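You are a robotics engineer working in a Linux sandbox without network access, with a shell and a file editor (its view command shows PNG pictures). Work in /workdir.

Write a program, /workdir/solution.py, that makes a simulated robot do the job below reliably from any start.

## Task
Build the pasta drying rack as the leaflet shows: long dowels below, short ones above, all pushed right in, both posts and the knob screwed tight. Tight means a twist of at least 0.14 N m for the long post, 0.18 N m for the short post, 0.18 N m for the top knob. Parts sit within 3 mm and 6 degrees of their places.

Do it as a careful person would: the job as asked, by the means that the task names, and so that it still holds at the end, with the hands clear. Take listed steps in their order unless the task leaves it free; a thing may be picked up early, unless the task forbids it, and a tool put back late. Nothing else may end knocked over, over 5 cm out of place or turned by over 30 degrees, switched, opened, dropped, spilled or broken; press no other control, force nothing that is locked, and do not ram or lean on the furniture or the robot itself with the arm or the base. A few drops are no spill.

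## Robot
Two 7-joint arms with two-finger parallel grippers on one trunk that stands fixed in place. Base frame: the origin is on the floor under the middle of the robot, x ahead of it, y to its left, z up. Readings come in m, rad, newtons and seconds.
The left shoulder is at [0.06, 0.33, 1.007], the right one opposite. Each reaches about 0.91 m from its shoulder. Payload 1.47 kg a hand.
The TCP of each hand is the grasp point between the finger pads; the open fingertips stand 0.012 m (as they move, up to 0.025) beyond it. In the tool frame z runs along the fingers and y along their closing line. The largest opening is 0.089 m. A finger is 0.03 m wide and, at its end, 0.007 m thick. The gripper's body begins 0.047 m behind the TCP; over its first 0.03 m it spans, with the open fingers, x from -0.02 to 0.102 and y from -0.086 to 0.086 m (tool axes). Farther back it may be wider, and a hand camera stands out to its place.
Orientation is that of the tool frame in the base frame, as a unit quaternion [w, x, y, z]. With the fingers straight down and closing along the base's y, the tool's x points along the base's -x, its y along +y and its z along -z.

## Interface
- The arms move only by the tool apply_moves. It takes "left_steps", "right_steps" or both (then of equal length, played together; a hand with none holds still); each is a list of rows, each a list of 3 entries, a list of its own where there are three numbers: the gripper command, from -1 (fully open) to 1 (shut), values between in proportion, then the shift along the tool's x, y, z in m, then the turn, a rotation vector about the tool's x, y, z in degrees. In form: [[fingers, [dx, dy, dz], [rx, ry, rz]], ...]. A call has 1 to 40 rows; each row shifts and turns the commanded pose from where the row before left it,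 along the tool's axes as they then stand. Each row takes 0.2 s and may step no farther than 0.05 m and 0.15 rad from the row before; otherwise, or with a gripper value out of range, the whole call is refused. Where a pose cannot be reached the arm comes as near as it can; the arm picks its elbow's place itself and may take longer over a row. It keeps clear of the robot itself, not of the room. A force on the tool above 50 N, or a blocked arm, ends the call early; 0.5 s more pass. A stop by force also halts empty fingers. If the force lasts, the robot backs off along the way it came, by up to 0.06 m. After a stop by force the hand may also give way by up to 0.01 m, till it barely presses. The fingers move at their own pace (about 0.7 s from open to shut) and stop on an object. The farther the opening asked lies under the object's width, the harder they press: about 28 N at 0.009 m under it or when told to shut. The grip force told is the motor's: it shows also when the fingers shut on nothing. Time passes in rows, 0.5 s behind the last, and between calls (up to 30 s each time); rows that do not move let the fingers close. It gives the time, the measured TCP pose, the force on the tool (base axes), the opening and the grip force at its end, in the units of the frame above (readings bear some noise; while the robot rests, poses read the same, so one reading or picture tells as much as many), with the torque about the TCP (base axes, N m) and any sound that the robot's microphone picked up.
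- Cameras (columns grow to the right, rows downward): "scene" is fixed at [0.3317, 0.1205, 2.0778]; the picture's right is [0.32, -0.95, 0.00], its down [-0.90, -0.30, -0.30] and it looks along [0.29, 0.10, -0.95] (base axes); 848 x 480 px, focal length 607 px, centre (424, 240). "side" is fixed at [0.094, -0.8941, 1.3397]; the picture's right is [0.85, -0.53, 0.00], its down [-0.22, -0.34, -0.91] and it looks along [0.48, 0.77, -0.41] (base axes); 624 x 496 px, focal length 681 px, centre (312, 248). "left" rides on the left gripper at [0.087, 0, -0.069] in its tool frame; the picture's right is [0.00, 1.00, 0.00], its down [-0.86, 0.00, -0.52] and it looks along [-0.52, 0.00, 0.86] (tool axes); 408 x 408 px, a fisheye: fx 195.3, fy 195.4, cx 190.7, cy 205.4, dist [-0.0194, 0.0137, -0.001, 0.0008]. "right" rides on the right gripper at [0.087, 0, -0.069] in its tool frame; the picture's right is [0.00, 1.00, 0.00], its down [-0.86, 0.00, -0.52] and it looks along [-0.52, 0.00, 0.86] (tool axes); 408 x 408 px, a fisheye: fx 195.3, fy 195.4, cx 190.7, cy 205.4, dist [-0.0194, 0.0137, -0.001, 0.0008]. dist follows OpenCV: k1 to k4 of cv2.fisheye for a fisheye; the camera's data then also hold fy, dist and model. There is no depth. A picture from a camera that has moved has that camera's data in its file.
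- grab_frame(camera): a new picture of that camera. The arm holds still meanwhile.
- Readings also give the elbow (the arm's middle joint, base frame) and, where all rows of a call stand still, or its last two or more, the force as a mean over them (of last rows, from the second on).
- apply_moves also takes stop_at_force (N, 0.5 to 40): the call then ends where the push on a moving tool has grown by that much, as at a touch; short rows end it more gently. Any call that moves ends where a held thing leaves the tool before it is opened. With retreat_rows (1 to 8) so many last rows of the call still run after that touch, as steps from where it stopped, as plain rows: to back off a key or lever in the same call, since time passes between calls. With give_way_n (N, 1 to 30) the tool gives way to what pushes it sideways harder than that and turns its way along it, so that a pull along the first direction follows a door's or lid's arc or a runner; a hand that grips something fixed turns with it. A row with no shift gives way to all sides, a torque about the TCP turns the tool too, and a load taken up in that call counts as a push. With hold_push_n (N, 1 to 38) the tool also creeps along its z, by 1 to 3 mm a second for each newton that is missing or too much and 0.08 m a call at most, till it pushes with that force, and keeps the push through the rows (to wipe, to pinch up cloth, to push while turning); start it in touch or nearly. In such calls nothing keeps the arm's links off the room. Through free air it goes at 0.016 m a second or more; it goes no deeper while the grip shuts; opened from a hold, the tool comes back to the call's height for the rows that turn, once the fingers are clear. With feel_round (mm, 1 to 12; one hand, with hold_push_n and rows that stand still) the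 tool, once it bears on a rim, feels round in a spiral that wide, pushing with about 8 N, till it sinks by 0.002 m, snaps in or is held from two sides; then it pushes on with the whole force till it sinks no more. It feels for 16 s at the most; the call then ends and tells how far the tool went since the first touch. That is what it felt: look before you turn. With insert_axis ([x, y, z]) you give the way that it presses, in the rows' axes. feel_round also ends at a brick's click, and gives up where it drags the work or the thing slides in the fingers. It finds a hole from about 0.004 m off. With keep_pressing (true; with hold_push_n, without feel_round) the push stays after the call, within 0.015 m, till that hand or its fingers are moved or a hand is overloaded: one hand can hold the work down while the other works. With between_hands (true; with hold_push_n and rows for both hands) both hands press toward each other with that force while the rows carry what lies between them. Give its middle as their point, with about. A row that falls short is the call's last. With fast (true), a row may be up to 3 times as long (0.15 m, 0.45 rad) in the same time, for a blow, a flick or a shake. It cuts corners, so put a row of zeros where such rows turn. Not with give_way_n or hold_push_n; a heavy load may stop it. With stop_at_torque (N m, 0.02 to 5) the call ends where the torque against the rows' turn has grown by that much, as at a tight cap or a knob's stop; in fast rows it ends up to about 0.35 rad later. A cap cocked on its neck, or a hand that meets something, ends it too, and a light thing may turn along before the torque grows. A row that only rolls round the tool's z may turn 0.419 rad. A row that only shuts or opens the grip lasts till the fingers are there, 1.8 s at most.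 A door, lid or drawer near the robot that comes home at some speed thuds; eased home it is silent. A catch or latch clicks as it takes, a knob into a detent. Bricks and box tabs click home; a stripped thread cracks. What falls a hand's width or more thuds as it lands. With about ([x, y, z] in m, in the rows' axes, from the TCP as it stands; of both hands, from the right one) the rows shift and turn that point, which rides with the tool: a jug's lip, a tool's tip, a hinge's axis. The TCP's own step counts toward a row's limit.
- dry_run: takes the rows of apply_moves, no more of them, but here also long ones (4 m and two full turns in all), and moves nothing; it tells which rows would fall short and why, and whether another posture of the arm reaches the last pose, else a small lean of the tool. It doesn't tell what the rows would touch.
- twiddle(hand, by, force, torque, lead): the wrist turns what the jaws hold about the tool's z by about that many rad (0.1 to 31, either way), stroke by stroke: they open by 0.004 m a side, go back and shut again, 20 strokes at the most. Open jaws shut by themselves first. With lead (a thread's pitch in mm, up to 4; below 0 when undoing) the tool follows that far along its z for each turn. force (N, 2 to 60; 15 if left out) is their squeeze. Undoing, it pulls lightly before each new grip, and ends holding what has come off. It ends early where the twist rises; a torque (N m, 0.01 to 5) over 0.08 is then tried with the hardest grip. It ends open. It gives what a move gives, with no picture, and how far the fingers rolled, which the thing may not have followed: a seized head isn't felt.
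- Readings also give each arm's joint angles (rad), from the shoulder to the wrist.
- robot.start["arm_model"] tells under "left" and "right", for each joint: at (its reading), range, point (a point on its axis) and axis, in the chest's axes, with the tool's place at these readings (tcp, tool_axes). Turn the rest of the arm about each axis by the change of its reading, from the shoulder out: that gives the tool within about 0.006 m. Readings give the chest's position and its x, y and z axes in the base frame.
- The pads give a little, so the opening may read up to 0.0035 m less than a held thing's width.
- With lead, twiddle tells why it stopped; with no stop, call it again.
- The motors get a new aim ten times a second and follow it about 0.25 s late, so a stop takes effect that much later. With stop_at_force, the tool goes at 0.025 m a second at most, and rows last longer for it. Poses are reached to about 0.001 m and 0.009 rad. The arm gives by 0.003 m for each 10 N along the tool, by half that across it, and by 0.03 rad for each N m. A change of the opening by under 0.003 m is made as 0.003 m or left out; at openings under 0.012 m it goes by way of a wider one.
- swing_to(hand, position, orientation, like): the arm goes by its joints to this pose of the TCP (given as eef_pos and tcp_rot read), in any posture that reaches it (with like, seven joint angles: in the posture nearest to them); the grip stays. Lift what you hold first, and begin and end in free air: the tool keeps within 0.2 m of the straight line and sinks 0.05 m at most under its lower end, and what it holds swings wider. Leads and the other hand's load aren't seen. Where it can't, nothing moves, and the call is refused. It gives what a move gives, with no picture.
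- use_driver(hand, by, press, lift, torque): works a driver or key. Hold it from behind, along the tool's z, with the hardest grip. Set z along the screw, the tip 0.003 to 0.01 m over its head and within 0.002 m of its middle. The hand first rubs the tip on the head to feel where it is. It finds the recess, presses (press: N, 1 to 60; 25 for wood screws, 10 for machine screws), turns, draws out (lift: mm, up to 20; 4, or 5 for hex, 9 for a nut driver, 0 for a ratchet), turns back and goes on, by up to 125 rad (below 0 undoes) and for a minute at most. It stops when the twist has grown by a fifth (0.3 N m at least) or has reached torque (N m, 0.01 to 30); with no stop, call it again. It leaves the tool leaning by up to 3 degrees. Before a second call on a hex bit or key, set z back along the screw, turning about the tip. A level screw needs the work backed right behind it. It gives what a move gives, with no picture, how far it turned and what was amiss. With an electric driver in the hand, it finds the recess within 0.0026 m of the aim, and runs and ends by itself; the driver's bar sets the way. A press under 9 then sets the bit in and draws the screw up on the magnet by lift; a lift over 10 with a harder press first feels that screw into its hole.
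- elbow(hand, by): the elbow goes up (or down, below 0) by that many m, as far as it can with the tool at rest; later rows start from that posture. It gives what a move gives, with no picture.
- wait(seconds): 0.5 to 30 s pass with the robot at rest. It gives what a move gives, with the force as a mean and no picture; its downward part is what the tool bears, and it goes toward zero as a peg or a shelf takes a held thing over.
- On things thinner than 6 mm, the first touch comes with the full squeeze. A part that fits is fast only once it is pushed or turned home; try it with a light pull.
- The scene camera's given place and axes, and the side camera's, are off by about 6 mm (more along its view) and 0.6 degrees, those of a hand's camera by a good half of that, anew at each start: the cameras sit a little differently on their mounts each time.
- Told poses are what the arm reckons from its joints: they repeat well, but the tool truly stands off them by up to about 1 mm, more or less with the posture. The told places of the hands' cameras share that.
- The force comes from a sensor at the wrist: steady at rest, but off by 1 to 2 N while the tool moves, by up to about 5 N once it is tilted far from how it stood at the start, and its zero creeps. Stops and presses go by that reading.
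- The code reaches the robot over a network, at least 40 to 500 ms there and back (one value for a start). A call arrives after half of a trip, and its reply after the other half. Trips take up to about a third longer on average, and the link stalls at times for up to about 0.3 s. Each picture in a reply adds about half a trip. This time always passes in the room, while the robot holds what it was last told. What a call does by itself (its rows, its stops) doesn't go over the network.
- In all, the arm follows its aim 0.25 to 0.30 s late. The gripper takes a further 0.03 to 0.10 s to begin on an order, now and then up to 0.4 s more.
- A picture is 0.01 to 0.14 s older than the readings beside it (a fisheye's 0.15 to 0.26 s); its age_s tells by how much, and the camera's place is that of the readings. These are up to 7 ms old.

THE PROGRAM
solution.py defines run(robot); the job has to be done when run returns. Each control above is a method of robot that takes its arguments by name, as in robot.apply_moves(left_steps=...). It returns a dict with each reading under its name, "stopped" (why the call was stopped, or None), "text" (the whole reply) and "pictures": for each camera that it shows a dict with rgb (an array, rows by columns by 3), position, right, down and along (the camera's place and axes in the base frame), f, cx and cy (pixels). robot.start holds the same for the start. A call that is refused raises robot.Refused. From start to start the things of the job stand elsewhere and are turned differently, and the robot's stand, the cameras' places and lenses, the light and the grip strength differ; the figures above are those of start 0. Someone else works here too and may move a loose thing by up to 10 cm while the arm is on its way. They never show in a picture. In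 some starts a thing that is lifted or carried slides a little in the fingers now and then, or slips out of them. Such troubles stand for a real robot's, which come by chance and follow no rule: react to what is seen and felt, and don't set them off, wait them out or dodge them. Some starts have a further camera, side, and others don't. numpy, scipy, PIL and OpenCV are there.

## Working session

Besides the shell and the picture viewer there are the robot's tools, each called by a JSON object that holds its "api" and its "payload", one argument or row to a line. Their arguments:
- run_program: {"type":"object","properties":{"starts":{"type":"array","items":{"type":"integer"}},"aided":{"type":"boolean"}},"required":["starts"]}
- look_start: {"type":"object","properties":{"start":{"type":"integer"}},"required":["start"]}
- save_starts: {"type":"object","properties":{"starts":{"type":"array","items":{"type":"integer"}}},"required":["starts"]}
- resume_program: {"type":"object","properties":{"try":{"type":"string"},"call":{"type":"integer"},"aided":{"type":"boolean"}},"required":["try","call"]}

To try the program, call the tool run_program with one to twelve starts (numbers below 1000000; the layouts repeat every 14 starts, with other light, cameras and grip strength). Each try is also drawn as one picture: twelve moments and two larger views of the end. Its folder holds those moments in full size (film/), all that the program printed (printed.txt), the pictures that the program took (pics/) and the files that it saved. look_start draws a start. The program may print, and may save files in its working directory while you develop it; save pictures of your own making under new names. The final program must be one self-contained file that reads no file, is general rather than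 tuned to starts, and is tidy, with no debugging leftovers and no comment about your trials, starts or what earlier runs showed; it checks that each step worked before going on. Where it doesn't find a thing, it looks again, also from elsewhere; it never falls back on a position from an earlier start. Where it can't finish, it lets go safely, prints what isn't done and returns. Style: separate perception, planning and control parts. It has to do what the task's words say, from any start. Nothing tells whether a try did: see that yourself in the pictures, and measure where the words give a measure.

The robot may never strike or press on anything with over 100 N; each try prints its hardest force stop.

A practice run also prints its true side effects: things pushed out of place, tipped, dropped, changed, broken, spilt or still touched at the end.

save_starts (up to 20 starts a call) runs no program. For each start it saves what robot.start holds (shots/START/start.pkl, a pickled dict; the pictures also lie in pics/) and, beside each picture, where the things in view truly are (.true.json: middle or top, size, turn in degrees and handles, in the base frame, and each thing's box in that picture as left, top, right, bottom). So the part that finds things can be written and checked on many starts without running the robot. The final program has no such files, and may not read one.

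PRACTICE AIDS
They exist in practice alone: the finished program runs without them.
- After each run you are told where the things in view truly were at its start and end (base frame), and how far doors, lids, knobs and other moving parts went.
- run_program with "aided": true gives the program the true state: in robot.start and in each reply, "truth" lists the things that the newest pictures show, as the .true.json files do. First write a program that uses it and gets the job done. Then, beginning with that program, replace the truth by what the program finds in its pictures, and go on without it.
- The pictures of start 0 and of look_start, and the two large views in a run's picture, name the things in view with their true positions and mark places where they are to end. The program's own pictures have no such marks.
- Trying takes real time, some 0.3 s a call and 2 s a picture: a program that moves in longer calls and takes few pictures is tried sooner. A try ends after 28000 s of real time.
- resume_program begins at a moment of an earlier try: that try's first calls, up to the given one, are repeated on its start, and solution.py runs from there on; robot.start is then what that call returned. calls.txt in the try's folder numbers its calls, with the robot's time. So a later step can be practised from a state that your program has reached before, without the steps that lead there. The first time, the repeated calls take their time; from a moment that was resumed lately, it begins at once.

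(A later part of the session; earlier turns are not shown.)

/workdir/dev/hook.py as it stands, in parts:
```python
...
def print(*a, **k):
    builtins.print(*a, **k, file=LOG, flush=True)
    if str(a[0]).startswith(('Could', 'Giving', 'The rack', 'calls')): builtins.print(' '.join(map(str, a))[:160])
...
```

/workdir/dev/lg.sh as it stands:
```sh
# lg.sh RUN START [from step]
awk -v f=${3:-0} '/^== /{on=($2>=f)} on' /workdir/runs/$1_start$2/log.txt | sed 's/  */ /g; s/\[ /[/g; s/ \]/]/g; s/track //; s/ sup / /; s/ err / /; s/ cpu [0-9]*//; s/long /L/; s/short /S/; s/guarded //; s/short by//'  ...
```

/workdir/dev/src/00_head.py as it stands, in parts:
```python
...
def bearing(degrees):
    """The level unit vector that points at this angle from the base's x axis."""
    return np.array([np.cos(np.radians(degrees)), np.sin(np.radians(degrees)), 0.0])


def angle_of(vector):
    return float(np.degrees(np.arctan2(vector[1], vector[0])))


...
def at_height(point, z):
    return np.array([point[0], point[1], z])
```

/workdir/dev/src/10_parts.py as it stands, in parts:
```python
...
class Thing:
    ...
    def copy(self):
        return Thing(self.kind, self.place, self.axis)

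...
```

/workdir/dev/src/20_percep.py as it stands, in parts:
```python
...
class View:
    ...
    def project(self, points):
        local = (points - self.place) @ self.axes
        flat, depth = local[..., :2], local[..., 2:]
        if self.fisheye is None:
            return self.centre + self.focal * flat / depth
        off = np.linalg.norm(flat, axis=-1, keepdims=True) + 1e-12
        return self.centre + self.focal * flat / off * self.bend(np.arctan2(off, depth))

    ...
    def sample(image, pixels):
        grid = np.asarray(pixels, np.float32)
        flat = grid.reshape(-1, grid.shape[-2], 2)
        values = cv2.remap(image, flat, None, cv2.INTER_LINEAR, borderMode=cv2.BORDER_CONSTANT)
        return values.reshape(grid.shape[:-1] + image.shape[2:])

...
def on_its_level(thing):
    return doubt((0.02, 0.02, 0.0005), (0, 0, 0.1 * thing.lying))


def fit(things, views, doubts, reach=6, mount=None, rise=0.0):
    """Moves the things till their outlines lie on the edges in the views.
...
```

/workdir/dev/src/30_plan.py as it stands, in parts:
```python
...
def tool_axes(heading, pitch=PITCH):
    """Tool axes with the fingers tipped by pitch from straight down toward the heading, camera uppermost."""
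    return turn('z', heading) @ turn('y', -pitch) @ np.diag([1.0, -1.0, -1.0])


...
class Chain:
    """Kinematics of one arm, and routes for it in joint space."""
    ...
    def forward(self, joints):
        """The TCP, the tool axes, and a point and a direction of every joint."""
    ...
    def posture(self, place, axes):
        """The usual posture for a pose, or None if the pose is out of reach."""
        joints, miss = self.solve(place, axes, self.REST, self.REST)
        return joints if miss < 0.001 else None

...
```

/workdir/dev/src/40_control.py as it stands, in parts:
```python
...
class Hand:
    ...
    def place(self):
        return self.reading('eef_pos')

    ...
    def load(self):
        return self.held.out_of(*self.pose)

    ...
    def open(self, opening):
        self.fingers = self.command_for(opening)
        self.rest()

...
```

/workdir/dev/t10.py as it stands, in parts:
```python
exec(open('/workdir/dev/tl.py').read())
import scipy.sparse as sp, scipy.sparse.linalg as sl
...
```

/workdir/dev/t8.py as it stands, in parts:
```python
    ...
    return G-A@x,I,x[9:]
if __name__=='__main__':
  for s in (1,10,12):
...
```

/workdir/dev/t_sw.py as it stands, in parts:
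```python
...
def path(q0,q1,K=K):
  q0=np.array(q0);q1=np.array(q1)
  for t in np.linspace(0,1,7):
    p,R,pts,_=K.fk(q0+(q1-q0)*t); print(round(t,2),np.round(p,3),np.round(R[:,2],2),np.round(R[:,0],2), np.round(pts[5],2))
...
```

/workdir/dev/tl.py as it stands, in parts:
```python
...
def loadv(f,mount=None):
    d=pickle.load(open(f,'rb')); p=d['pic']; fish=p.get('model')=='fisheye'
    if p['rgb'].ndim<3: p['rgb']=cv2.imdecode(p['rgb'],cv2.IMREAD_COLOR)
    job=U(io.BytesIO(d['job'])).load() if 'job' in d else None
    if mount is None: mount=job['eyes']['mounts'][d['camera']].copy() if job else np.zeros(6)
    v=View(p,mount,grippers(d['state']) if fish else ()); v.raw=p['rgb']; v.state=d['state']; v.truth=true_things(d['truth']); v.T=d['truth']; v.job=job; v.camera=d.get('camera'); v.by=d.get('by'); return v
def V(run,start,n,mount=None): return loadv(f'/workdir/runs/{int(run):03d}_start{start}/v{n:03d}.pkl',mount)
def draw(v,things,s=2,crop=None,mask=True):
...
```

{"api": "run_program", "payload": {
  "starts": [7,13],
  "aided": true
}}

```text
start 7: the program ran to its end; ended at 727 s after 448 calls; force stops 0; side effects: none; picture: runs/029_start7/film.png
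truly, at the start (base frame, m): drying rack foot middle [0.677, 0.011, 0.757], turned 163.0 degrees; hub middle [0.649, 0.206, 0.758], turned -90.0 degrees; long dowel middle [0.709, 0.271, 0.761], turned -90.0 degrees; long dowel middle [0.709, 0.311, 0.761], turned -90.0 degrees; long dowel middle [0.71, 0.351, 0.761], turned -90.0 degrees; long dowel middle [0.71, 0.391, 0.761], turned -90.0 degrees; hub middle [0.67, -0.188, 0.758], turned -100.0 degrees; short dowel middle [0.718, -0.263, 0.761], turned -100.0 degrees; short dowel middle [0.711, -0.302, 0.761], turned -100.0 degrees; short dowel middle [0.705, -0.342, 0.761], turned -100.0 degrees; short dowel middle [0.698, -0.381, 0.761], turned -100.0 degrees; long post middle [0.834, 0.211, 0.816], turned -90.0 degrees; short post middle [0.852, -0.225, 0.795], turned -100.0 degrees; top knob middle [0.763, -0.21, 0.763], turned -100.0 degrees; juice glass middle [0.6, 0.8, 0.945], turned -90.0 degrees
truly, at the end (base frame, m): drying rack foot middle [0.607, 0.012, 0.757], turned 163.0 degrees; hub middle [0.607, 0.012, 0.88], turned -79.0 degrees; long dowel middle [0.521, -0.008, 0.879], turned -77.0 degrees; long dowel middle [0.592, 0.098, 0.877], turned -170.0 degrees; long dowel middle [0.71, 0.351, 0.761], turned -90.0 degrees; long dowel middle [0.71, 0.391, 0.761], turned -90.0 degrees; hub middle [0.67, -0.188, 0.758], turned -100.0 degrees; short dowel middle [0.718, -0.263, 0.761], turned -100.0 degrees; short dowel middle [0.711, -0.302, 0.761], turned -100.0 degrees; short dowel middle [0.705, -0.342, 0.761], turned -100.0 degrees; short dowel middle [0.698, -0.381, 0.761], turned -100.0 degrees; long post middle [0.607, 0.012, 0.834], turned -122.0 degrees; short post middle [0.852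, -0.225, 0.795], turned -100.0 degrees; top knob middle [0.763, -0.21, 0.763], turned -100.0 degrees; juice glass middle [0.6, 0.8, 0.945], turned -90.0 degrees
Could not push long dowel 2 right in: the dowel does not go home.
Could not push long dowel 2 right in: the dowel does not go home.
Could not push long dowel 2 right in: the dowel does not go home.
Could not push long dowel 2 right in: the dowel does not go home.
Giving up. Not done: push long dowel 2 right in; turn the hub on; set long dowel 3 in; push long dowel 3 right in; turn the hub on; set long dowel 4 in; push lo
calls 448 t 727.0

start 13: the program ran to its end; ended at 895 s after 692 calls; force stops 0; side effects: pr hub1 is still touched; picture: runs/029_start13/film.png
truly, at the start (base frame, m): drying rack foot middle [0.733, 0.12, 0.757], turned 166.0 degrees; hub middle [0.615, 0.309, 0.758], turned -89.0 degrees; long dowel middle [0.674, 0.375, 0.761], turned -89.0 degrees; long dowel middle [0.674, 0.415, 0.761], turned -89.0 degrees; long dowel middle [0.673, 0.455, 0.761], turned -89.0 degrees; long dowel middle [0.673, 0.495, 0.761], turned -89.0 degrees; hub middle [0.657, -0.091, 0.758], turned -104.0 degrees; short dowel middle [0.699, -0.169, 0.761], turned -104.0 degrees; short dowel middle [0.689, -0.208, 0.761], turned -104.0 degrees; short dowel middle [0.68, -0.246, 0.761], turned -104.0 degrees; short dowel middle [0.67, -0.285, 0.761], turned -104.0 degrees; long post middle [0.8, 0.316, 0.816], turned -89.0 degrees; short post middle [0.835, -0.141, 0.795], turned -104.0 degrees; top knob middle [0.748, -0.119, 0.763], turned -104.0 degrees; grey rack tray middle [0.717, -0.199, 0.749], turned -104.0 degrees; blue rack tray middle [0.699, 0.4, 0.749], turned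 -89.0 degrees
truly, at the end (base frame, m): drying rack foot middle [0.629, 0.124, 0.757], turned 173.0 degrees; hub middle [0.63, 0.124, 0.88], turned 135.0 degrees; long dowel middle [0.691, 0.188, 0.877], turned 137.0 degrees; long dowel middle [0.693, 0.062, 0.878], turned 46.0 degrees; long dowel middle [0.569, 0.06, 0.877], turned -43.0 degrees; long dowel middle [0.567, 0.186, 0.879], turned -135.0 degrees; hub middle [0.359, -0.48, 1.065], turned -170.0 degrees; short dowel middle [0.699, -0.169, 0.761], turned -104.0 degrees; short dowel middle [0.689, -0.208, 0.761], turned -104.0 degrees; short dowel middle [0.68, -0.246, 0.761], turned -104.0 degrees; short dowel middle [0.67, -0.285, 0.761], turned -104.0 degrees; long post middle [0.629, 0.124, 0.834], turned -123.0 degrees; short post middle [0.629, 0.124, 0.943], turned -85.0 degrees; top knob middle [0.748, -0.119, 0.763], turned -104.0 degrees
truly, parts that move: white pizza box left side turns from 90 (shut) to 0 (open) degrees: 0 at the start, 0 to 0 on the way, 0 at the end; white pizza box left front ear turns from 90 (shut) to 0 (open) degrees: -0 at the start, -0 to -0 on the way, -0 at the end; white pizza box left back ear turns from 90 (shut) to 0 (open) degrees: 0 at the start, 0 to 0 on the way, 0 at the end; white pizza box left lid wing turns from 90 (shut) to 0 (open) degrees: 0 at the start, 0 to 0 on the way, 0 at the end
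Could not slide a hub onto the short post: the rack is not where it was.
Could not slide a hub onto the short post: the rack is not where it was.
Could not slide a hub onto the short post: the rack is not where it was.
Could not slide a hub onto the short post: the rack is not where it was.
Giving up. Not done: slide a hub onto the short post; turn a hole of that hub to the side; set short dowel 1 in; push short dowel 1 right in; turn the hub on; s
calls 692 t 895.3
```

```bash
cd /workdir; ls runs | tail -3
```

```text
028_start12
029_start13
029_start7
```

```bash
cd /workdir && sh dev/lg.sh 029 7 6 800 | head -12; sh dev/lg.sh 029 13 6 700
```

```text
== 6 set Ldowel 1 in call 226 t 382 | #27 Ldowel 1.00 [-0.4 1.2 -0.] dyaw 0.1 slope 0.0; #28 Ldowel 1.00 [-0.3 0.3 -0.] dyaw 0.0 slope 0.0; #29 foot 0.72 [0.1 1.7 -0.]; rack #29 hub 0.00 [-0.5 1.1 0.]; load moved [-0.2 0. -0.] #29 Ldowel 0.59 [-0.9 -0.3 -0.9] dyaw 0.1 slope 0.2; hole 91.4 -0.6; #30 foot 0.92 [0.4 1.2 -0.]; rack #30 hub 0.00 [0.4 0.2 0.]; #31 foot 0.75 [-0. 1.5 -0.]; rack #31 hub 0.00 [-0.2 0.7 0.]; load moved [-0. -0. -0.] #31 Ldowel 0.59 [-0.9 -0.2 -1.] dyaw 0.1 slope 0.1; hole 92.1 0.1;
== 7 push Ldowel 1 right in call 263 t 438 | press 8.6/2 8.5/6 8.3/9 8.4/12 8.4/15 9.9/17 12.0/18 16.7/17 18.4/17 20.1/20 20.1/22 20.3/27;
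== 8 turn the hub on call 276 t 454 |
== 9 set Ldowel 2 in call 283 t 468 | #32 Ldowel 1.00 [-0.3 0.2 -0.] dyaw -0.1 slope 0.0; #33 Ldowel 1.00 [-0.3 -0.7 -0.] dyaw -0.0 slope 0.0; #34 foot 0.74 [-0.5 1.3 -0.]; rack #34 hub 0.00 [-1. 1. -1.] TILT 2; load moved [-0.6 0.1 -0.] #34 Ldowel 0.59 [-1. 0.1 0.2] dyaw -0.0 slope -0.0; hole 87.0 -0.0; #35 foot 0.90 [0.2 1. -0.]; rack #35 hub 0.00 [0.2 1. -1.] TILT 2; #36 foot 0.85 [-0.5 1.1 -0.]; rack #36 hub 0.00 [-0.8 1. -1.] TILT 2; load moved [-0.1 0. -0.] #36 Ldowel 0.59 [-0.9 0.4 -0.1] dyaw -0.0 slope -0.0; hole 86.8 -0.2; l stop Sby [0.3 2.9 0.2] F [-0.2 0.4 -0.7];
== 10 push Ldowel 2 right in call 317 t 519 | press 6.5/0 7.4/3 7.2/6 7.3/10 7.4/12 7.4/15 7.8/17 7.7/20 7.9/23 8.4/25 11.5/25 14.4/25 18.0/26 20.5/26; press 22.1/1 22.2/3 22.4/6 22.4/8 22.9/11;Could not push Ldowel 2 right in: the dowel does not go home.;
== 10 push Ldowel 2 right in call 358 t 577 | #37 foot 0.81 [0.3 0.6 -0.]; rack #37 hub 0.00 [0.3 0.6 -1.] TILT 2; press 22.8/0;Could not push Ldowel 2 right in: the dowel does not go home.;
== 10 push Ldowel 2 right in call 387 t 625 | #38 foot 0.77 [0.7 0.7 0.]; rack #38 hub 0.00 [0.7 0.7 -1.] TILT 2; press 22.4/1 25.6/1;Could not push Ldowel 2 right in: the dowel does not go home.;
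== 10 push Ldowel 2 right in call 418 t 677 | #39 foot 0.73 [0.6 1.1 -0.]; rack #39 hub 0.00 [0.6 1.1 0.] TILT 1; press 21.7/1 25.4/1;Could not push Ldowel 2 right in: the dowel does not go home.;Giving up. Not done: push Ldowel 2 right in; turn the hub on; set long dowel 3 in; push long dowel 3 right in; turn the hub on; set long dowel 4 in; push long dowel 4 right in; turn the hub on; set the Spost on; screw the short post tight; slide a hub onto the short post; turn a hole of that hub to the side; set short dowel 1 in; push short dowel 1 right in; turn the hub on; set short dowel 2 in; push short dowel 2 right in; turn the hub on; set short dowel 3 in; push short dowel 3 right in; turn the hub on; set short dowel 4 in; push short dowel 4 right in; turn the hub on; set the top knob on; s


== 6 set Ldowel 1 in call 231 t 314 | #25 Ldowel 1.00 [-1.6 0.4 0.2] dyaw -0.2 slope 0.0; #26 Ldowel 1.00 [-1.9 -0.2 0.2] dyaw -0.2 slope 0.0; #27 foot 0.79 [-0.7 2.2 0.2]; rack #27 hub 0.00 [-0.9 1.7 0.2]; load moved [-0.7 1.6 -0.1] #27 Ldowel 0.64 [-1.3 3.8 -0.4] dyaw -0.2 slope -0.0; hole 90.7 -1.3; #28 foot 0.96 [-0.1 1.8 0.2]; rack #28 hub 0.00 [-0.1 0.8 0.2]; #29 foot 0.86 [-0.6 2.2 0.2]; rack #29 hub 0.00 [-0.9 1.6 0.2]; load moved [-0.1 1.7 -0.1] #29 Ldowel 0.65 [-0.5 5.6 -0.4] dyaw -0.2 slope -0.1; hole 90.5 -0.5; l stop Sby [0.4 3.1 0.2] F [0. 1.2 -0.4];
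== 7 push Ldowel 1 right in call 267 t 358 | press 4.2/4 3.7/7 3.9/9 4.0/13 4.3/16 4.4/18 4.6/21 4.6/24 4.8/26 10.4/19 14.5/24 14.8/26; press 21.2/2 21.6/5 21.6/8 21.7/10 21.8/13 21.9/16 21.8/19 22.1/22 22.6/25;
== 8 turn the hub on call 300 t 391 |
== 9 set Ldowel 2 in call 313 t 411 | #30 Ldowel 1.00 [-1.6 1.1 0.2] dyaw -0.2 slope 0.0; #31 Ldowel 1.00 [-2.1 0.5 0.2] dyaw -0.5 slope 0.0; #32 foot 0.80 [-0.2 1.2 0.2]; rack #32 hub 0.00 [-0.9 1.5 0.2] TILT 1; load moved [-0.8 -3.4 0.] #32 Ldowel 0.68 [-0.5 -1.5 0.5] dyaw -0.1 slope 0.1; hole 85.2 0.2; #33 foot 0.95 [0.3 0.6 0.2]; rack #33 hub 0.00 [0.3 0.6 0.2] TILT 1; #34 foot 0.87 [-0.2 1.2 0.2]; rack #34 hub 0.00 [-0.7 1.9 0.2] TILT 1; load moved [-0.2 0.3 -0.1] #34 Ldowel 0.68 [-0.9 -1.4 -0.3] dyaw -0.1 slope 0.0; hole 85.7 0.7;
== 10 push Ldowel 2 right in call 348 t 456 | press 9.9/1 9.8/3 10.0/7 10.1/8 10.2/12 10.1/13 10.2/17 10.3/20 10.3/22 10.5/25 13.9/25 16.8/26 19.2/26; press 20.4/3 20.6/5 20.8/8 20.8/10 20.8/12 20.8/16 20.9/19 21.0/21 21.7/24 23.7/26;
== 11 turn the hub on call 384 t 493 |
== 12 set Ldowel 3 in call 397 t 514 | #35 Ldowel 1.00 [-1.3 0.8 0.2] dyaw 0.0 slope 0.0; #36 Ldowel 0.97 [-1.6 0.4 0.2] dyaw -0.3 slope 0.0; #37 foot 0.78 [-0.7 2. 0.2]; rack #37 hub 0.00 [-0.2 1.9 -0.8] TILT 2; load moved [-0.7 1.2 -0.1] #37 Ldowel 0.64 [-1.2 3.4 0.1] dyaw -0.3 slope -0.0; hole 87.1 0.1; #38 foot 0.81 [-0.3 1.2 0.2]; rack #38 hub 0.00 [0.7 1.2 -0.8] TILT 2; #39 foot 0.87 [-0.7 1.7 0.2]; rack #39 hub 0.00 [-0. 2. -0.8] TILT 2; load moved [0.1 -0.4 -0.] #39 Ldowel 0.59 [-0.4 2.3 0.2] dyaw -0.2 slope -0.1; hole 88.2 0.2; l stop Sby [0.4 1. 0.8] F [1. -3.5 -0.4];
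== 13 push Ldowel 3 right in call 431 t 555 | press 6.0/-2 6.2/1 6.2/4 6.4/6 6.1/9 6.0/12 6.1/15 8.7/15 12.4/16 14.5/17 14.6/18 15.3/21 17.4/22 17.4/25 17.7/27; press 18.7/0 19.9/0 21.1/3 21.1/6 21.3/8 21.1/11 21.1/14 21.3/17 21.3/20 21.3/21 21.4/25 21.8/28 21.6/31 22.1/34;
== 14 turn the hub on call 473 t 596 |
== 15 set Ldowel 4 in call 486 t 618 | #40 Ldowel 1.00 [-1. 0.3 0.2] dyaw -0.6 slope 0.0; #41 Ldowel 1.00 [-2. 0.5 0.2] dyaw -0.3 slope 0.0; #42 foot 0.77 [-0.8 2. 0.2]; rack #42 hub 0.00 [-0.4 2.6 0.2]; load moved [-0.9 0.5 -0.] #42 Ldowel 0.64 [-1.1 2.3 -0.3] dyaw -0.2 slope -0.0; hole 85.7 0.7; #43 foot 0.81 [-0.4 1.3 0.2]; rack #43 hub 0.00 [0.6 1.3 0.2]; #44 foot 0.88 [-0.8 2. 0.2]; rack #44 hub 0.00 [-0.6 1.3 -0.8]; load moved [0. 0.2 -0.1] #44 Ldowel 0.73 [-1.1 2.3 0.7] dyaw -0.1 slope -0.1; hole 85.9 -0.1;
== 16 push Ldowel 4 right in call 521 t 662 | press 6.3/5 6.3/8 6.1/10 6.1/14 6.2/17 6.3/20 7.9/21 11.9/21 14.4/22 17.8/21 18.2/24 18.3/26 18.8/29;
== 17 turn the hub on call 535 t 675 |
== 18 set the Spost on call 543 t 688 | #45 Spost 1.00 [-0. -0.2 0.2]; #46 Spost 1.00 [0.3 0.1 0.2]; #47 foot 0.68 [0.6 1.2 0.2]; rack #47 hub 0.00 [-0.4 1.2 0.2]; load moved [0. -0.1 0.3] #47 Spost 0.75 [0.4 -0.2 0.3]; r stop Sby [1.1 0.2 17.4] F [-0.1 -0.4 0.7]; r stop Sby [-0.6 -0. 15.2] F [-1.5 -1. -0.8]; r stop Sby [0.5 0.6 17.3] F [-0.2 0.4 0.8]; r stop Sby [0.2 -0. 17.1] F [0. 0.3 0.7]; r stop Sby [0.1 -0.1 17.4] F [-0.4 0.1 0.9]; r stop Sby [-0.1 -0.4 17.3] F [0. 0.6 0.6]; r stop Sby [-1.7 0.7 8.8] F [-2. -0.5 1.5];
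== 19 screw the Spost tight call 597 t 754 | #48 foot 0.72 [0.2 0.8 0.2]; rack #48 hub 0.00 [0.2 1.8 0.2]; stroke 290 T 0.03 Fz 14 z 957.8 ; stroke 282 T 0.03 Fz 15 z 956.9 ; stroke 281 T 0.02 Fz 15 z 955.5 ; stroke 182 T -0.13 Fz 0 z 954.3 stop; twist 0.36 [-1.9 3.9 12.8] q7 -0.88;
== 20 slide a hub onto the Spost call 640 t 823 | #49 hub 0.80 [-0.2 -1.2 0.2]; #50 hub 0.98 [0.2 0.3 0.3]; None;Could not slide a hub onto the Spost: the rack is not where it was.;
== 20 slide a hub onto the Spost call 665 t 857 | None;Could not slide a hub onto the Spost: the rack is not where it was.;
== 20 slide a hub onto the Spost call 674 t 870 | None;Could not slide a hub onto the Spost: the rack is not where it was.;
== 20 slide a hub onto the Spost call 683 t 882 | None;Could not slide a hub onto the Spost: the rack is not where it was.;Giving up. Not done: slide a hub onto the Spost; turn a hole of that hub to the side; set short dowel 1 in; push short dowel 1 right in; turn the hub on; set short dowel 2 in; push short dowel 2 right in; turn the hub on; set short dowel 3 in; push short dowel 3 right in; turn the hub on; set short dowel 4 in; push short dowel 4 right in; turn the hub on; set the top knob on; screw the top knob tight; stagger the tiers; take the hands away;calls 692 t 895.3;spot [600. 120.9 739.9];
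```

```bash
cd /workdir && python - <<'E'
exec(open('dev/tl.py').read())
ims=[]
for run,st,n in ((29,13,19),(29,13,20),(29,13,23),(29,13,27),(29,13,28),(29,13,29),(29,13,47),(29,13,51)):
    v=V(run,st,n); print(n,v.by,v.camera)
    ims.append(draw(v,[],1.2,mask=False))
cv2.imwrite('view/m.png',np.vstack([np.hstack(ims[:4]),np.hstack(ims[4:])])[...,::-1])
E
```

```text
19 ['watch_rack', 'mount'] left
20 ['watch_rack', 'tighten'] left
23 ['watch_rack', 'mount'] left
27 ['watch_rack', 'start_dowel'] left
28 ['watch_rack', 'grip_hub'] right
29 ['watch_rack', 'start_dowel'] left
47 ['watch_rack', 'mount'] right
51 ['watch_rack', 'mount'] right
```

View /workdir/view/m.png

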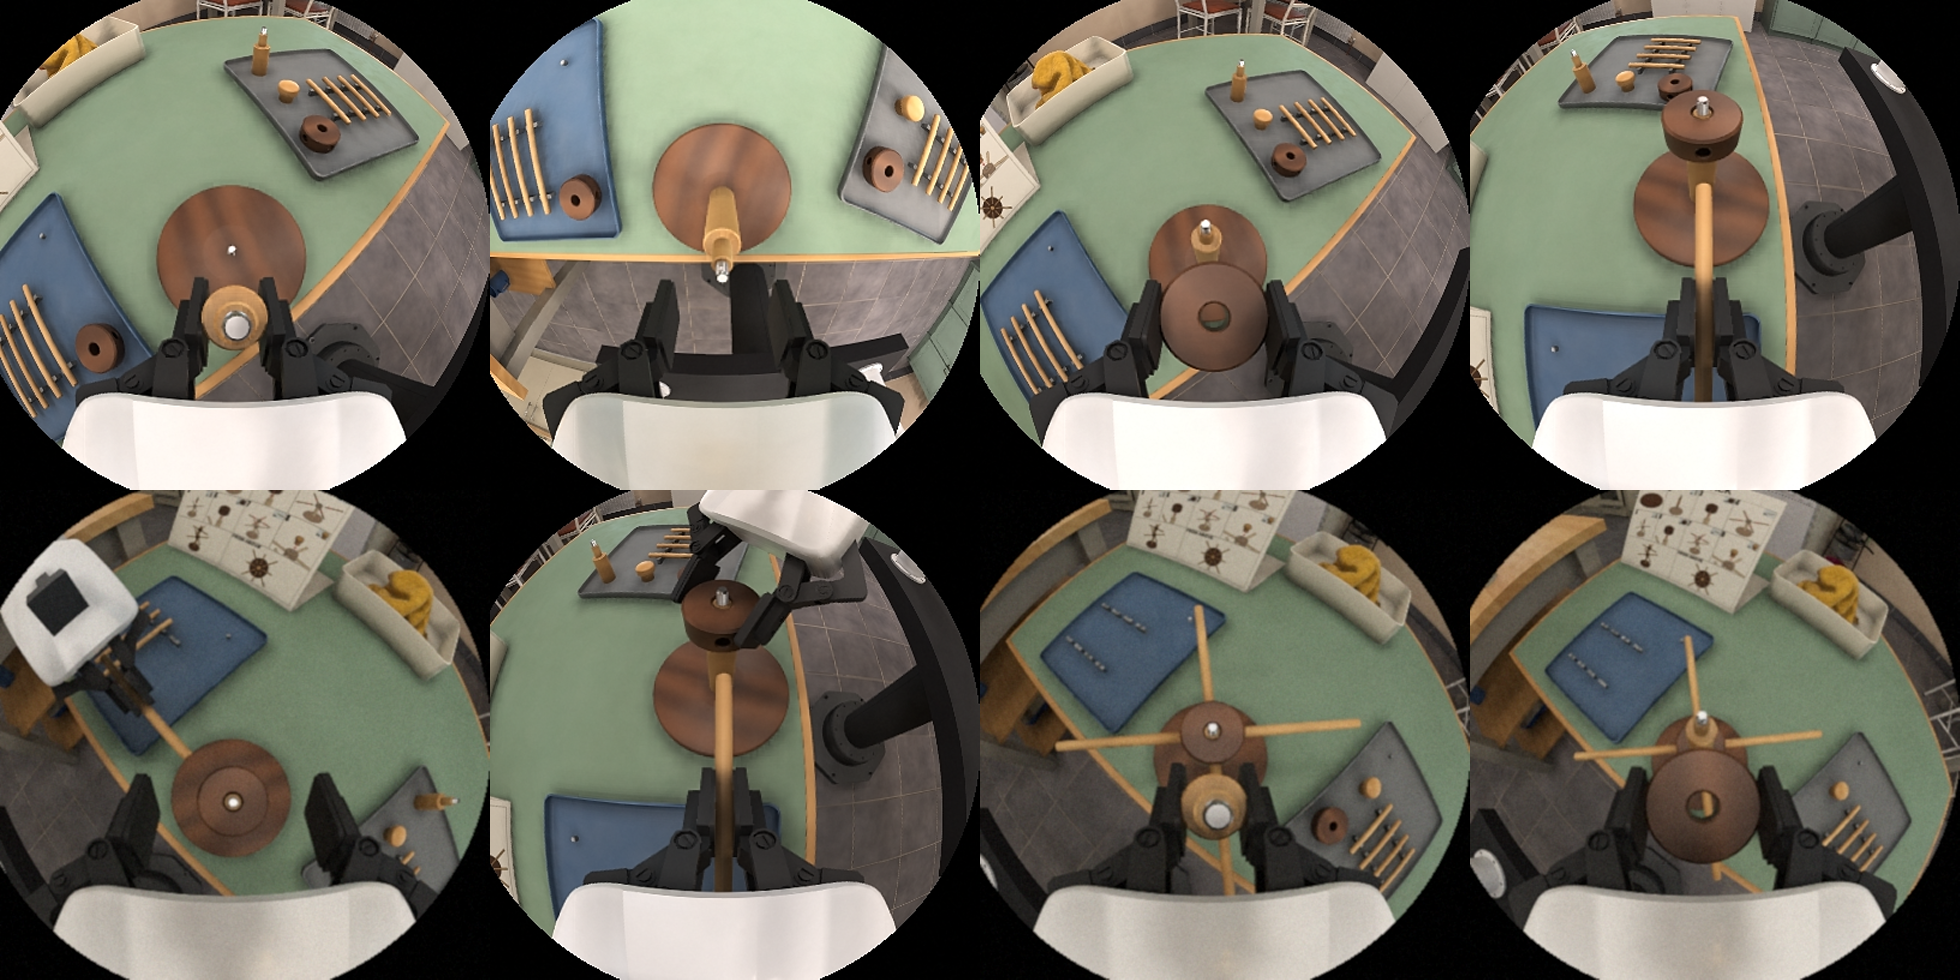

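```bash
cd /workdir && cat > dev/t12.py <<'E'
exec(open('/workdir/dev/tl.py').read())
import os
def rackviews(runs):
    for d in runs:
        for f in sorted(glob.glob(f'/workdir/runs/{d}/v*.pkl')):
            r=pickle.load(open(f,'rb'))
            if r['by'][0]=='watch_rack': yield f,loadv(f)
def true_axis(v):
    for name in ('short post','long post','drying rack foot'):
        foot=[t for t in v.T if t['name']=='drying rack foot']
        r=v.job['job']['rack']
        for t in v.T:
            if t['name']==name and np.linalg.norm(np.array(t['centre'])[:2]-r.foot.place[:2])<0.012 and (name=='drying rack foot' or any(k.name==name for k,_ in r.stack)): return np.array(t['centre'])
if __name__=='__main__':
    ims=[]
    for f,v in rackviews(['029_start13','029_start7','028_start10','028_start12']):
        if v.by[1] not in ('mount','tighten') and len(ims)%5: continue
        r=v.job['job']['rack']; a=true_axis(v)
        if a is None: continue
        u=v.project(at_height(a,r.top)); c=np.round(u).astype(int)
        im=cv2.resize(v.raw[c[1]-20:c[1]+20,c[0]-20:c[0]+20],None,fx=5,fy=5,interpolation=cv2.INTER_CUBIC)
        p=(u-c+20.5)*5-0.5; cv2.circle(im,(int(p[0]),int(p[1])),1,(255,0,0),-1); cv2.putText(im,f[-20:-4].replace('start',''),(0,12),0,0.45,(0,255,255))
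        ims.append(im)
    ims=ims[:32]
    while len(ims)%8: ims.append(ims[0]*0)
    cv2.imwrite('/workdir/view/m.png',np.vstack([np.hstack(ims[i:i+8]) for i in range(0,len(ims),8)])[...,::-1])
E
python dev/t12.py
```

```text
(no output)
```

View /workdir/view/m.png

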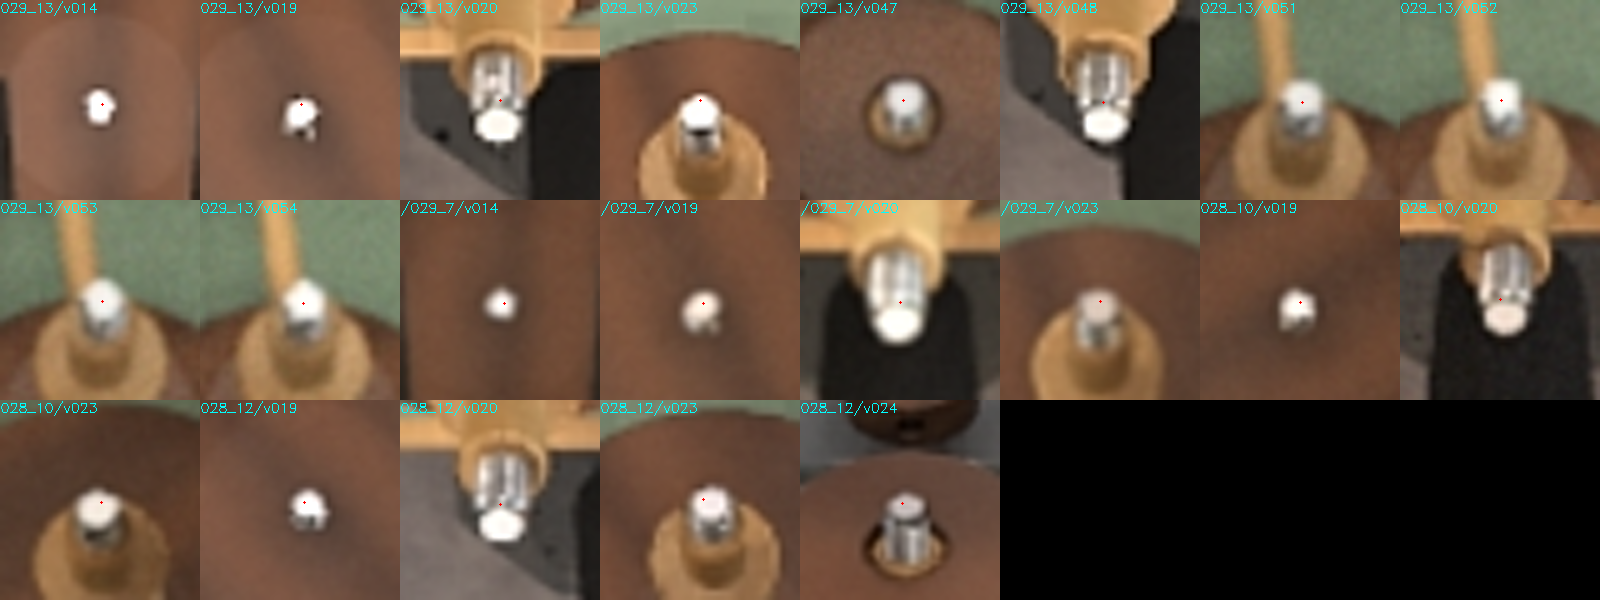

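```bash
cd /workdir && python - <<'E'
exec(open('dev/t12.py').read().split("if __name__")[0])
for f,v in rackviews(['029_start13']):
    t=[t for t in v.T if t['name']=='drying rack foot']
    print(f[-8:-4],v.by[1][:10],t and (t[0]['centre'][:2],t[0]['yaw']),end=' | ')
E
python - <<'E'
import sys; sys.path.insert(0,'/workdir/dev')
exec(open('/workdir/dev/tl.py').read())
st=pickle.load(open('/workdir/shots/0/start.pkl','rb'))
ch=Chain(st,'left')
for y in (0.0,0.1,0.19):
  for z in (1.02,1.06):
    xs=[x for x in np.arange(0.55,0.75,0.005) if ch.posture(np.array([x,y,z]),tool_axes(0,0)) is not None]
    print(y,z,max(xs))
for side in ('left','right'):
  ch=Chain(st,side); s=1 if side=='left' else -1
  for y in (-0.01,0.19):
    for pitch in (70,80,90):
      z=.88 if s==1 else .968
      q=ch.posture(np.array([0.6,y+s*0.19,z]),tool_axes(-90*s,pitch)); print(side,y,pitch,None if q is None else (np.round(q,2),np.round(ch.forward(q)[2][[3,5]],2).tolist()))
E
```

```text
v014 draw_foot ([0.733, 0.12], 166.0) | v015 draw_foot ([0.733, 0.12], 166.0) | v016 draw_foot ([0.605, 0.119], 166.0) | v019 mount ([0.605, 0.119], 166.0) | v020 tighten ([0.607, 0.121], 165.0) | v023 mount ([0.615, 0.121], 163.0) | v024 aim_hub ([0.615, 0.121], 163.0) | v027 start_dowe ([0.615, 0.121], 163.0) | v028 grip_hub ([0.615, 0.121], 163.0) | v029 start_dowe ([0.615, 0.121], 163.0) | v032 start_dowe ([0.617, 0.117], 167.0) | v033 grip_hub ([0.617, 0.117], 167.0) | v034 start_dowe ([0.617, 0.117], 167.0) | v037 start_dowe ([0.619, 0.116], 165.0) | v038 grip_hub ([0.619, 0.116], 165.0) | v039 start_dowe ([0.619, 0.116], 165.0) | v042 start_dowe ([0.627, 0.121], 171.0) | v043 grip_hub ([0.627, 0.121], 171.0) | v044 start_dowe ([0.627, 0.121], 171.0) | v047 mount ([0.626, 0.121], 172.0) | v048 tighten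 ([0.627, 0.122], 172.0) | v051 mount ([0.629, 0.124], 173.0) | v052 mount ([0.629, 0.124], 173.0) | v053 mount ([0.629, 0.124], 173.0) | v054 mount ([0.629, 0.124], 173.0) | 0.0 1.02 0.6450000000000001
0.0 1.06 0.6200000000000001
0.1 1.02 0.6900000000000002
0.1 1.06 0.6700000000000002
0.19 1.02 0.7150000000000002
0.19 1.06 0.6950000000000002
left -0.01 70 (array([-0.38,  0.61,  0.31,  1.83,  1.12,  1.27, -2.36]), [[0.26, 0.39, 1.22], [0.55, 0.39, 1.02]])
left -0.01 80 (array([-0.45,  0.71,  0.35,  1.79,  1.17,  1.37, -2.43]), [[0.27, 0.41, 1.2], [0.55, 0.41, 0.98]])
left -0.01 90 (array([-0.51,  0.83,  0.4 ,  1.75,  1.21,  1.47, -2.49]), [[0.29, 0.43, 1.17], [0.55, 0.43, 0.94]])
left 0.19 70 (array([-0.66,  0.79,  0.23,  1.51,  0.86,  1.6 , -2.34]), [[0.26, 0.47, 1.18], [0.55, 0.59, 1.01]])
left 0.19 80 (array([-0.72,  0.9 ,  0.29,  1.44,  0.91,  1.7 , -2.35]), [[0.27, 0.49, 1.15], [0.55, 0.61, 0.98]])
left 0.19 90 (array([-0.77,  1.02,  0.34,  1.37,  0.96,  1.79, -2.35]), [[0.27, 0.51, 1.12], [0.55, 0.63, 0.93]])
right -0.01 70 (array([-0.34,  0.45,  0.2 ,  1.81,  1.13,  1.43, -2.23]), [[0.23, -0.38, 1.25], [0.54, -0.42, 1.1]])
right -0.01 80 (array([-0.41,  0.53,  0.24,  1.8 ,  1.22,  1.52, -2.31]), [[0.24, -0.39, 1.23], [0.54, -0.43, 1.06]])
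right -0.01 90 (array([-0.47,  0.62,  0.29,  1.78,  1.29,  1.61, -2.37]), [[0.26, -0.41, 1.22], [0.55, -0.45, 1.02]])
right 0.19 70 (array([-0.11,  0.49,  0.42,  1.8 ,  1.29,  1.03, -2.15]), [[0.24, -0.33, 1.24], [0.54, -0.22, 1.09]])
right 0.19 80 (array([-0.16,  0.55,  0.44,  1.81,  1.42,  1.14, -2.29]), [[0.25, -0.34, 1.23], [0.54, -0.23, 1.06]])
right 0.19 90 (array([-0.22,  0.64,  0.48,  1.8 ,  1.51,  1.24, -2.4 ]), [[0.27, -0.35, 1.21], [0.55, -0.25, 1.02]])
```

```bash
cd /workdir && cat > dev/t13.py <<'E'
exec(open('/workdir/dev/t12.py').read().split("if __name__")[0])
def stud(self, guess, radius, ri=0.0028, ro=0.0056, a0=60):
    steps = np.arange(-radius, radius + 1e-6, 0.0004)
    places = guess + np.stack(np.meshgrid(steps, steps, [0.0]), -1).reshape(-1, 1, 3)
    rim = np.array([bearing(angle_of(self.place - guess) + angle) for angle in range(a0, 361-a0, 20)])
    inner, outer = (self.sample(self.rgb[..., 2], self.project(places + rim * r)) for r in (ri, ro))
    contrast = np.sqrt(np.maximum(inner - outer, 0) / (inner + 6)).mean(axis=1) ** 2
    best = places[np.argmax(contrast), 0]
    near = (contrast > 0.85 * contrast.max()) & (np.linalg.norm(places[:, 0] - best, axis=1) < 0.003)
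    far = np.linalg.norm(places[:, 0] - best, axis=1) > 0.006
    return places[near, 0].mean(axis=0), contrast.max(), contrast[far].max()
for run in ['029_start13','029_start7','028_start10','028_start12']:
    print(run)
    for f,v in rackviews([run]):
        r=v.job['job']['rack']; a=true_axis(v)
        if a is None: continue
        top=r.top+(0.004 if v.by[1]=='tighten' else 0)
        p,c,c2=stud(v,at_height(a,top)+[0.004,-0.003,0],0.012)
        foot=r.foot.copy(); foot.place[:2]=a[:2]; fit([foot],[v],[on_its_level(foot)])
        print(f[-7:-4],v.camera[0],v.by[1][:9].ljust(9),'stud %5.1f %5.1f c %.2f/%.2f'%(*((p-a)[:2]*1000),c,c2),' foot %5.1f %5.1f'%tuple((foot.place-a)[:2]*1000),end=' | ' if int(f[-7:-4])%2 else '\n')
    print()
E
python dev/t13.py
```

```text
029_start13
014 l draw_foot stud   0.3   0.8 c 0.57/0.08  foot  -0.1   1.0
015 l draw_foot stud  -0.4   0.7 c 0.71/0.15  foot  -0.9   0.5 | 016 l draw_foot stud  -1.7   1.4 c 0.60/0.03  foot  -1.7   1.5
019 l mount     stud  -1.8   1.8 c 0.63/0.08  foot  -1.4   1.6 | 020 l tighten   stud  -0.6   0.1 c 0.73/0.34  foot  -0.9   1.1
023 l mount     stud  -2.0   2.1 c 0.65/0.18  foot  -1.0   1.9 | 024 l aim_hub   stud  -1.0   3.9 c 0.57/0.17  foot  -0.6   2.5
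027 l start_dow stud  -1.2   3.7 c 0.54/0.20  foot  -0.7   2.2 | 028 r grip_hub  stud   0.0   1.0 c 0.68/0.09  foot  -0.2   1.8
029 l start_dow stud  -0.3   8.7 c 0.52/0.39  foot  -0.6   1.2 | 032 l start_dow stud  -0.6   2.8 c 0.50/0.22  foot  -0.2   1.2
033 r grip_hub  stud   0.0  -0.2 c 0.68/0.08  foot   0.3   0.6 | 034 l start_dow stud  -0.1   8.8 c 0.51/0.41  foot  -0.2   1.2
037 l start_dow stud  -1.0   3.2 c 0.48/0.18  foot  -0.7   2.0 | 038 r grip_hub  stud  -0.6   0.2 c 0.72/0.09  foot  -0.3   1.2
039 l start_dow stud  -1.3   4.9 c 0.46/0.24  foot  -0.7   1.7 | 042 l start_dow stud  -1.2   3.4 c 0.47/0.20  foot  -0.8   2.0
043 r grip_hub  stud  -0.6   0.1 c 0.67/0.10  foot  -0.4   1.3 | 044 l start_dow stud  -0.7   4.6 c 0.52/0.26  foot   0.2   2.0
047 r mount     stud   0.2  -0.3 c 0.62/0.14  foot   0.7   1.2 | 048 l tighten   stud   0.5  -0.4 c 0.76/0.32  foot   0.2   0.8
051 r mount     stud   0.1   0.2 c 0.49/0.28  foot   0.3   1.5 | 052 r mount     stud   0.0   0.3 c 0.48/0.23  foot   0.4   1.4
053 r mount     stud   0.0   0.0 c 0.49/0.24  foot   0.3   1.6 | 054 r mount     stud  -0.0  -0.2 c 0.49/0.27  foot   0.5   1.6

029_start7
014 l draw_foot stud   0.2   1.0 c 0.57/0.03  foot  -0.2   1.3
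015 l draw_foot stud  -0.2   0.9 c 0.74/0.10  foot  -0.0   0.6 | 016 l draw_foot stud  -0.6   0.4 c 0.62/0.04  foot  -1.0   0.6
019 l mount     stud  -0.5   1.3 c 0.61/0.10  foot  -0.6   0.6 | 020 l tighten   stud  -0.2   0.4 c 0.83/0.37  foot  -0.4   0.8
023 l mount     stud  -0.6   1.4 c 0.52/0.19  foot  -0.5   1.5 | 024 l aim_hub   stud  -0.0   2.8 c 0.47/0.36  foot   0.3   1.2
025 l grip_hub  stud  -0.2   0.7 c 0.63/0.07  foot  -0.8   1.5 | 026 l aim_hub   stud  -0.0   3.0 c 0.47/0.35  foot  -0.0   1.8
029 l start_dow stud  -0.4   2.9 c 0.47/0.30  foot   0.1   1.7 | 030 r grip_hub  stud   0.8   0.8 c 0.66/0.10  foot   0.5   1.3
031 l start_dow stud   0.2   7.9 c 0.56/0.53  foot  -0.0   1.5 | 034 l start_dow stud  -0.6   2.5 c 0.44/0.33  foot  -0.5   1.3
035 r grip_hub  stud   0.5   0.3 c 0.69/0.07  foot   0.3   1.0 | 036 l start_dow stud  -0.0   8.1 c 0.57/0.51  foot  -0.5   1.1
037 r grip_hub  stud   0.9  -0.0 c 0.69/0.09  foot   0.4   0.6 | 038 r grip_hub  stud   1.0  -0.0 c 0.69/0.07  foot   0.7   0.7
039 r grip_hub  stud   0.9   0.2 c 0.65/0.07  foot   0.6   1.0 | 
028_start10
014 r draw_foot stud   0.7   0.2 c 0.62/0.05  foot   0.4   0.1
015 r draw_foot stud   0.8  -0.0 c 0.76/0.13  foot   0.6   0.0 | 016 r draw_foot stud   0.8   0.7 c 0.63/0.08  foot   0.5   0.4
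019 l mount     stud  -0.4   1.3 c 0.67/0.04  foot  -0.1   1.0 | 020 r tighten   stud   0.8  -0.6 c 0.81/0.37  foot   0.4  -0.3
023 l mount     stud  -0.6   1.4 c 0.68/0.15  foot  -0.5   0.8 | 024 l aim_hub   stud   1.0   2.8 c 0.49/0.37  foot   0.3   1.0
025 l grip_hub  stud  -0.2   0.1 c 0.66/0.08  foot  -0.4  -0.1 | 026 l aim_hub   stud   1.0   2.6 c 0.50/0.38  foot   0.5   0.7
029 l start_dow stud   0.6   2.8 c 0.51/0.32  foot   0.3   0.8 | 030 r grip_hub  stud   0.7  -0.8 c 0.68/0.09  foot  -0.0   0.0
031 l start_dow stud   1.1   8.5 c 0.57/0.55  foot   0.2   0.6 | 
028_start12
014 l draw_foot stud  -0.0  -0.1 c 0.61/0.08  foot  -0.4   0.0
015 l draw_foot stud  -0.4  -0.9 c 0.76/0.13  foot  -0.7  -0.3 | 016 l draw_foot stud  -0.6  -0.7 c 0.57/0.02  foot  -0.5  -0.1
019 l mount     stud  -1.4  -0.0 c 0.64/0.04  foot  -0.9  -0.2 | 020 l tighten   stud   0.6  -0.4 c 0.59/0.29  foot  -0.3   0.4
023 l mount     stud  -1.9  -0.1 c 0.64/0.16  foot  -1.0  -0.4 | 024 l aim_hub   stud  -0.4   1.7 c 0.54/0.36  foot  -0.6   0.1
027 l start_dow stud  -0.7   1.9 c 0.56/0.33  foot  -0.6  -0.0 | 028 r grip_hub  stud  -0.5  -0.9 c 0.66/0.10  foot  -0.9   0.2
029 l start_dow stud  -0.6   8.5 c 0.57/0.51  foot  -0.4  -0.1 | 
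```

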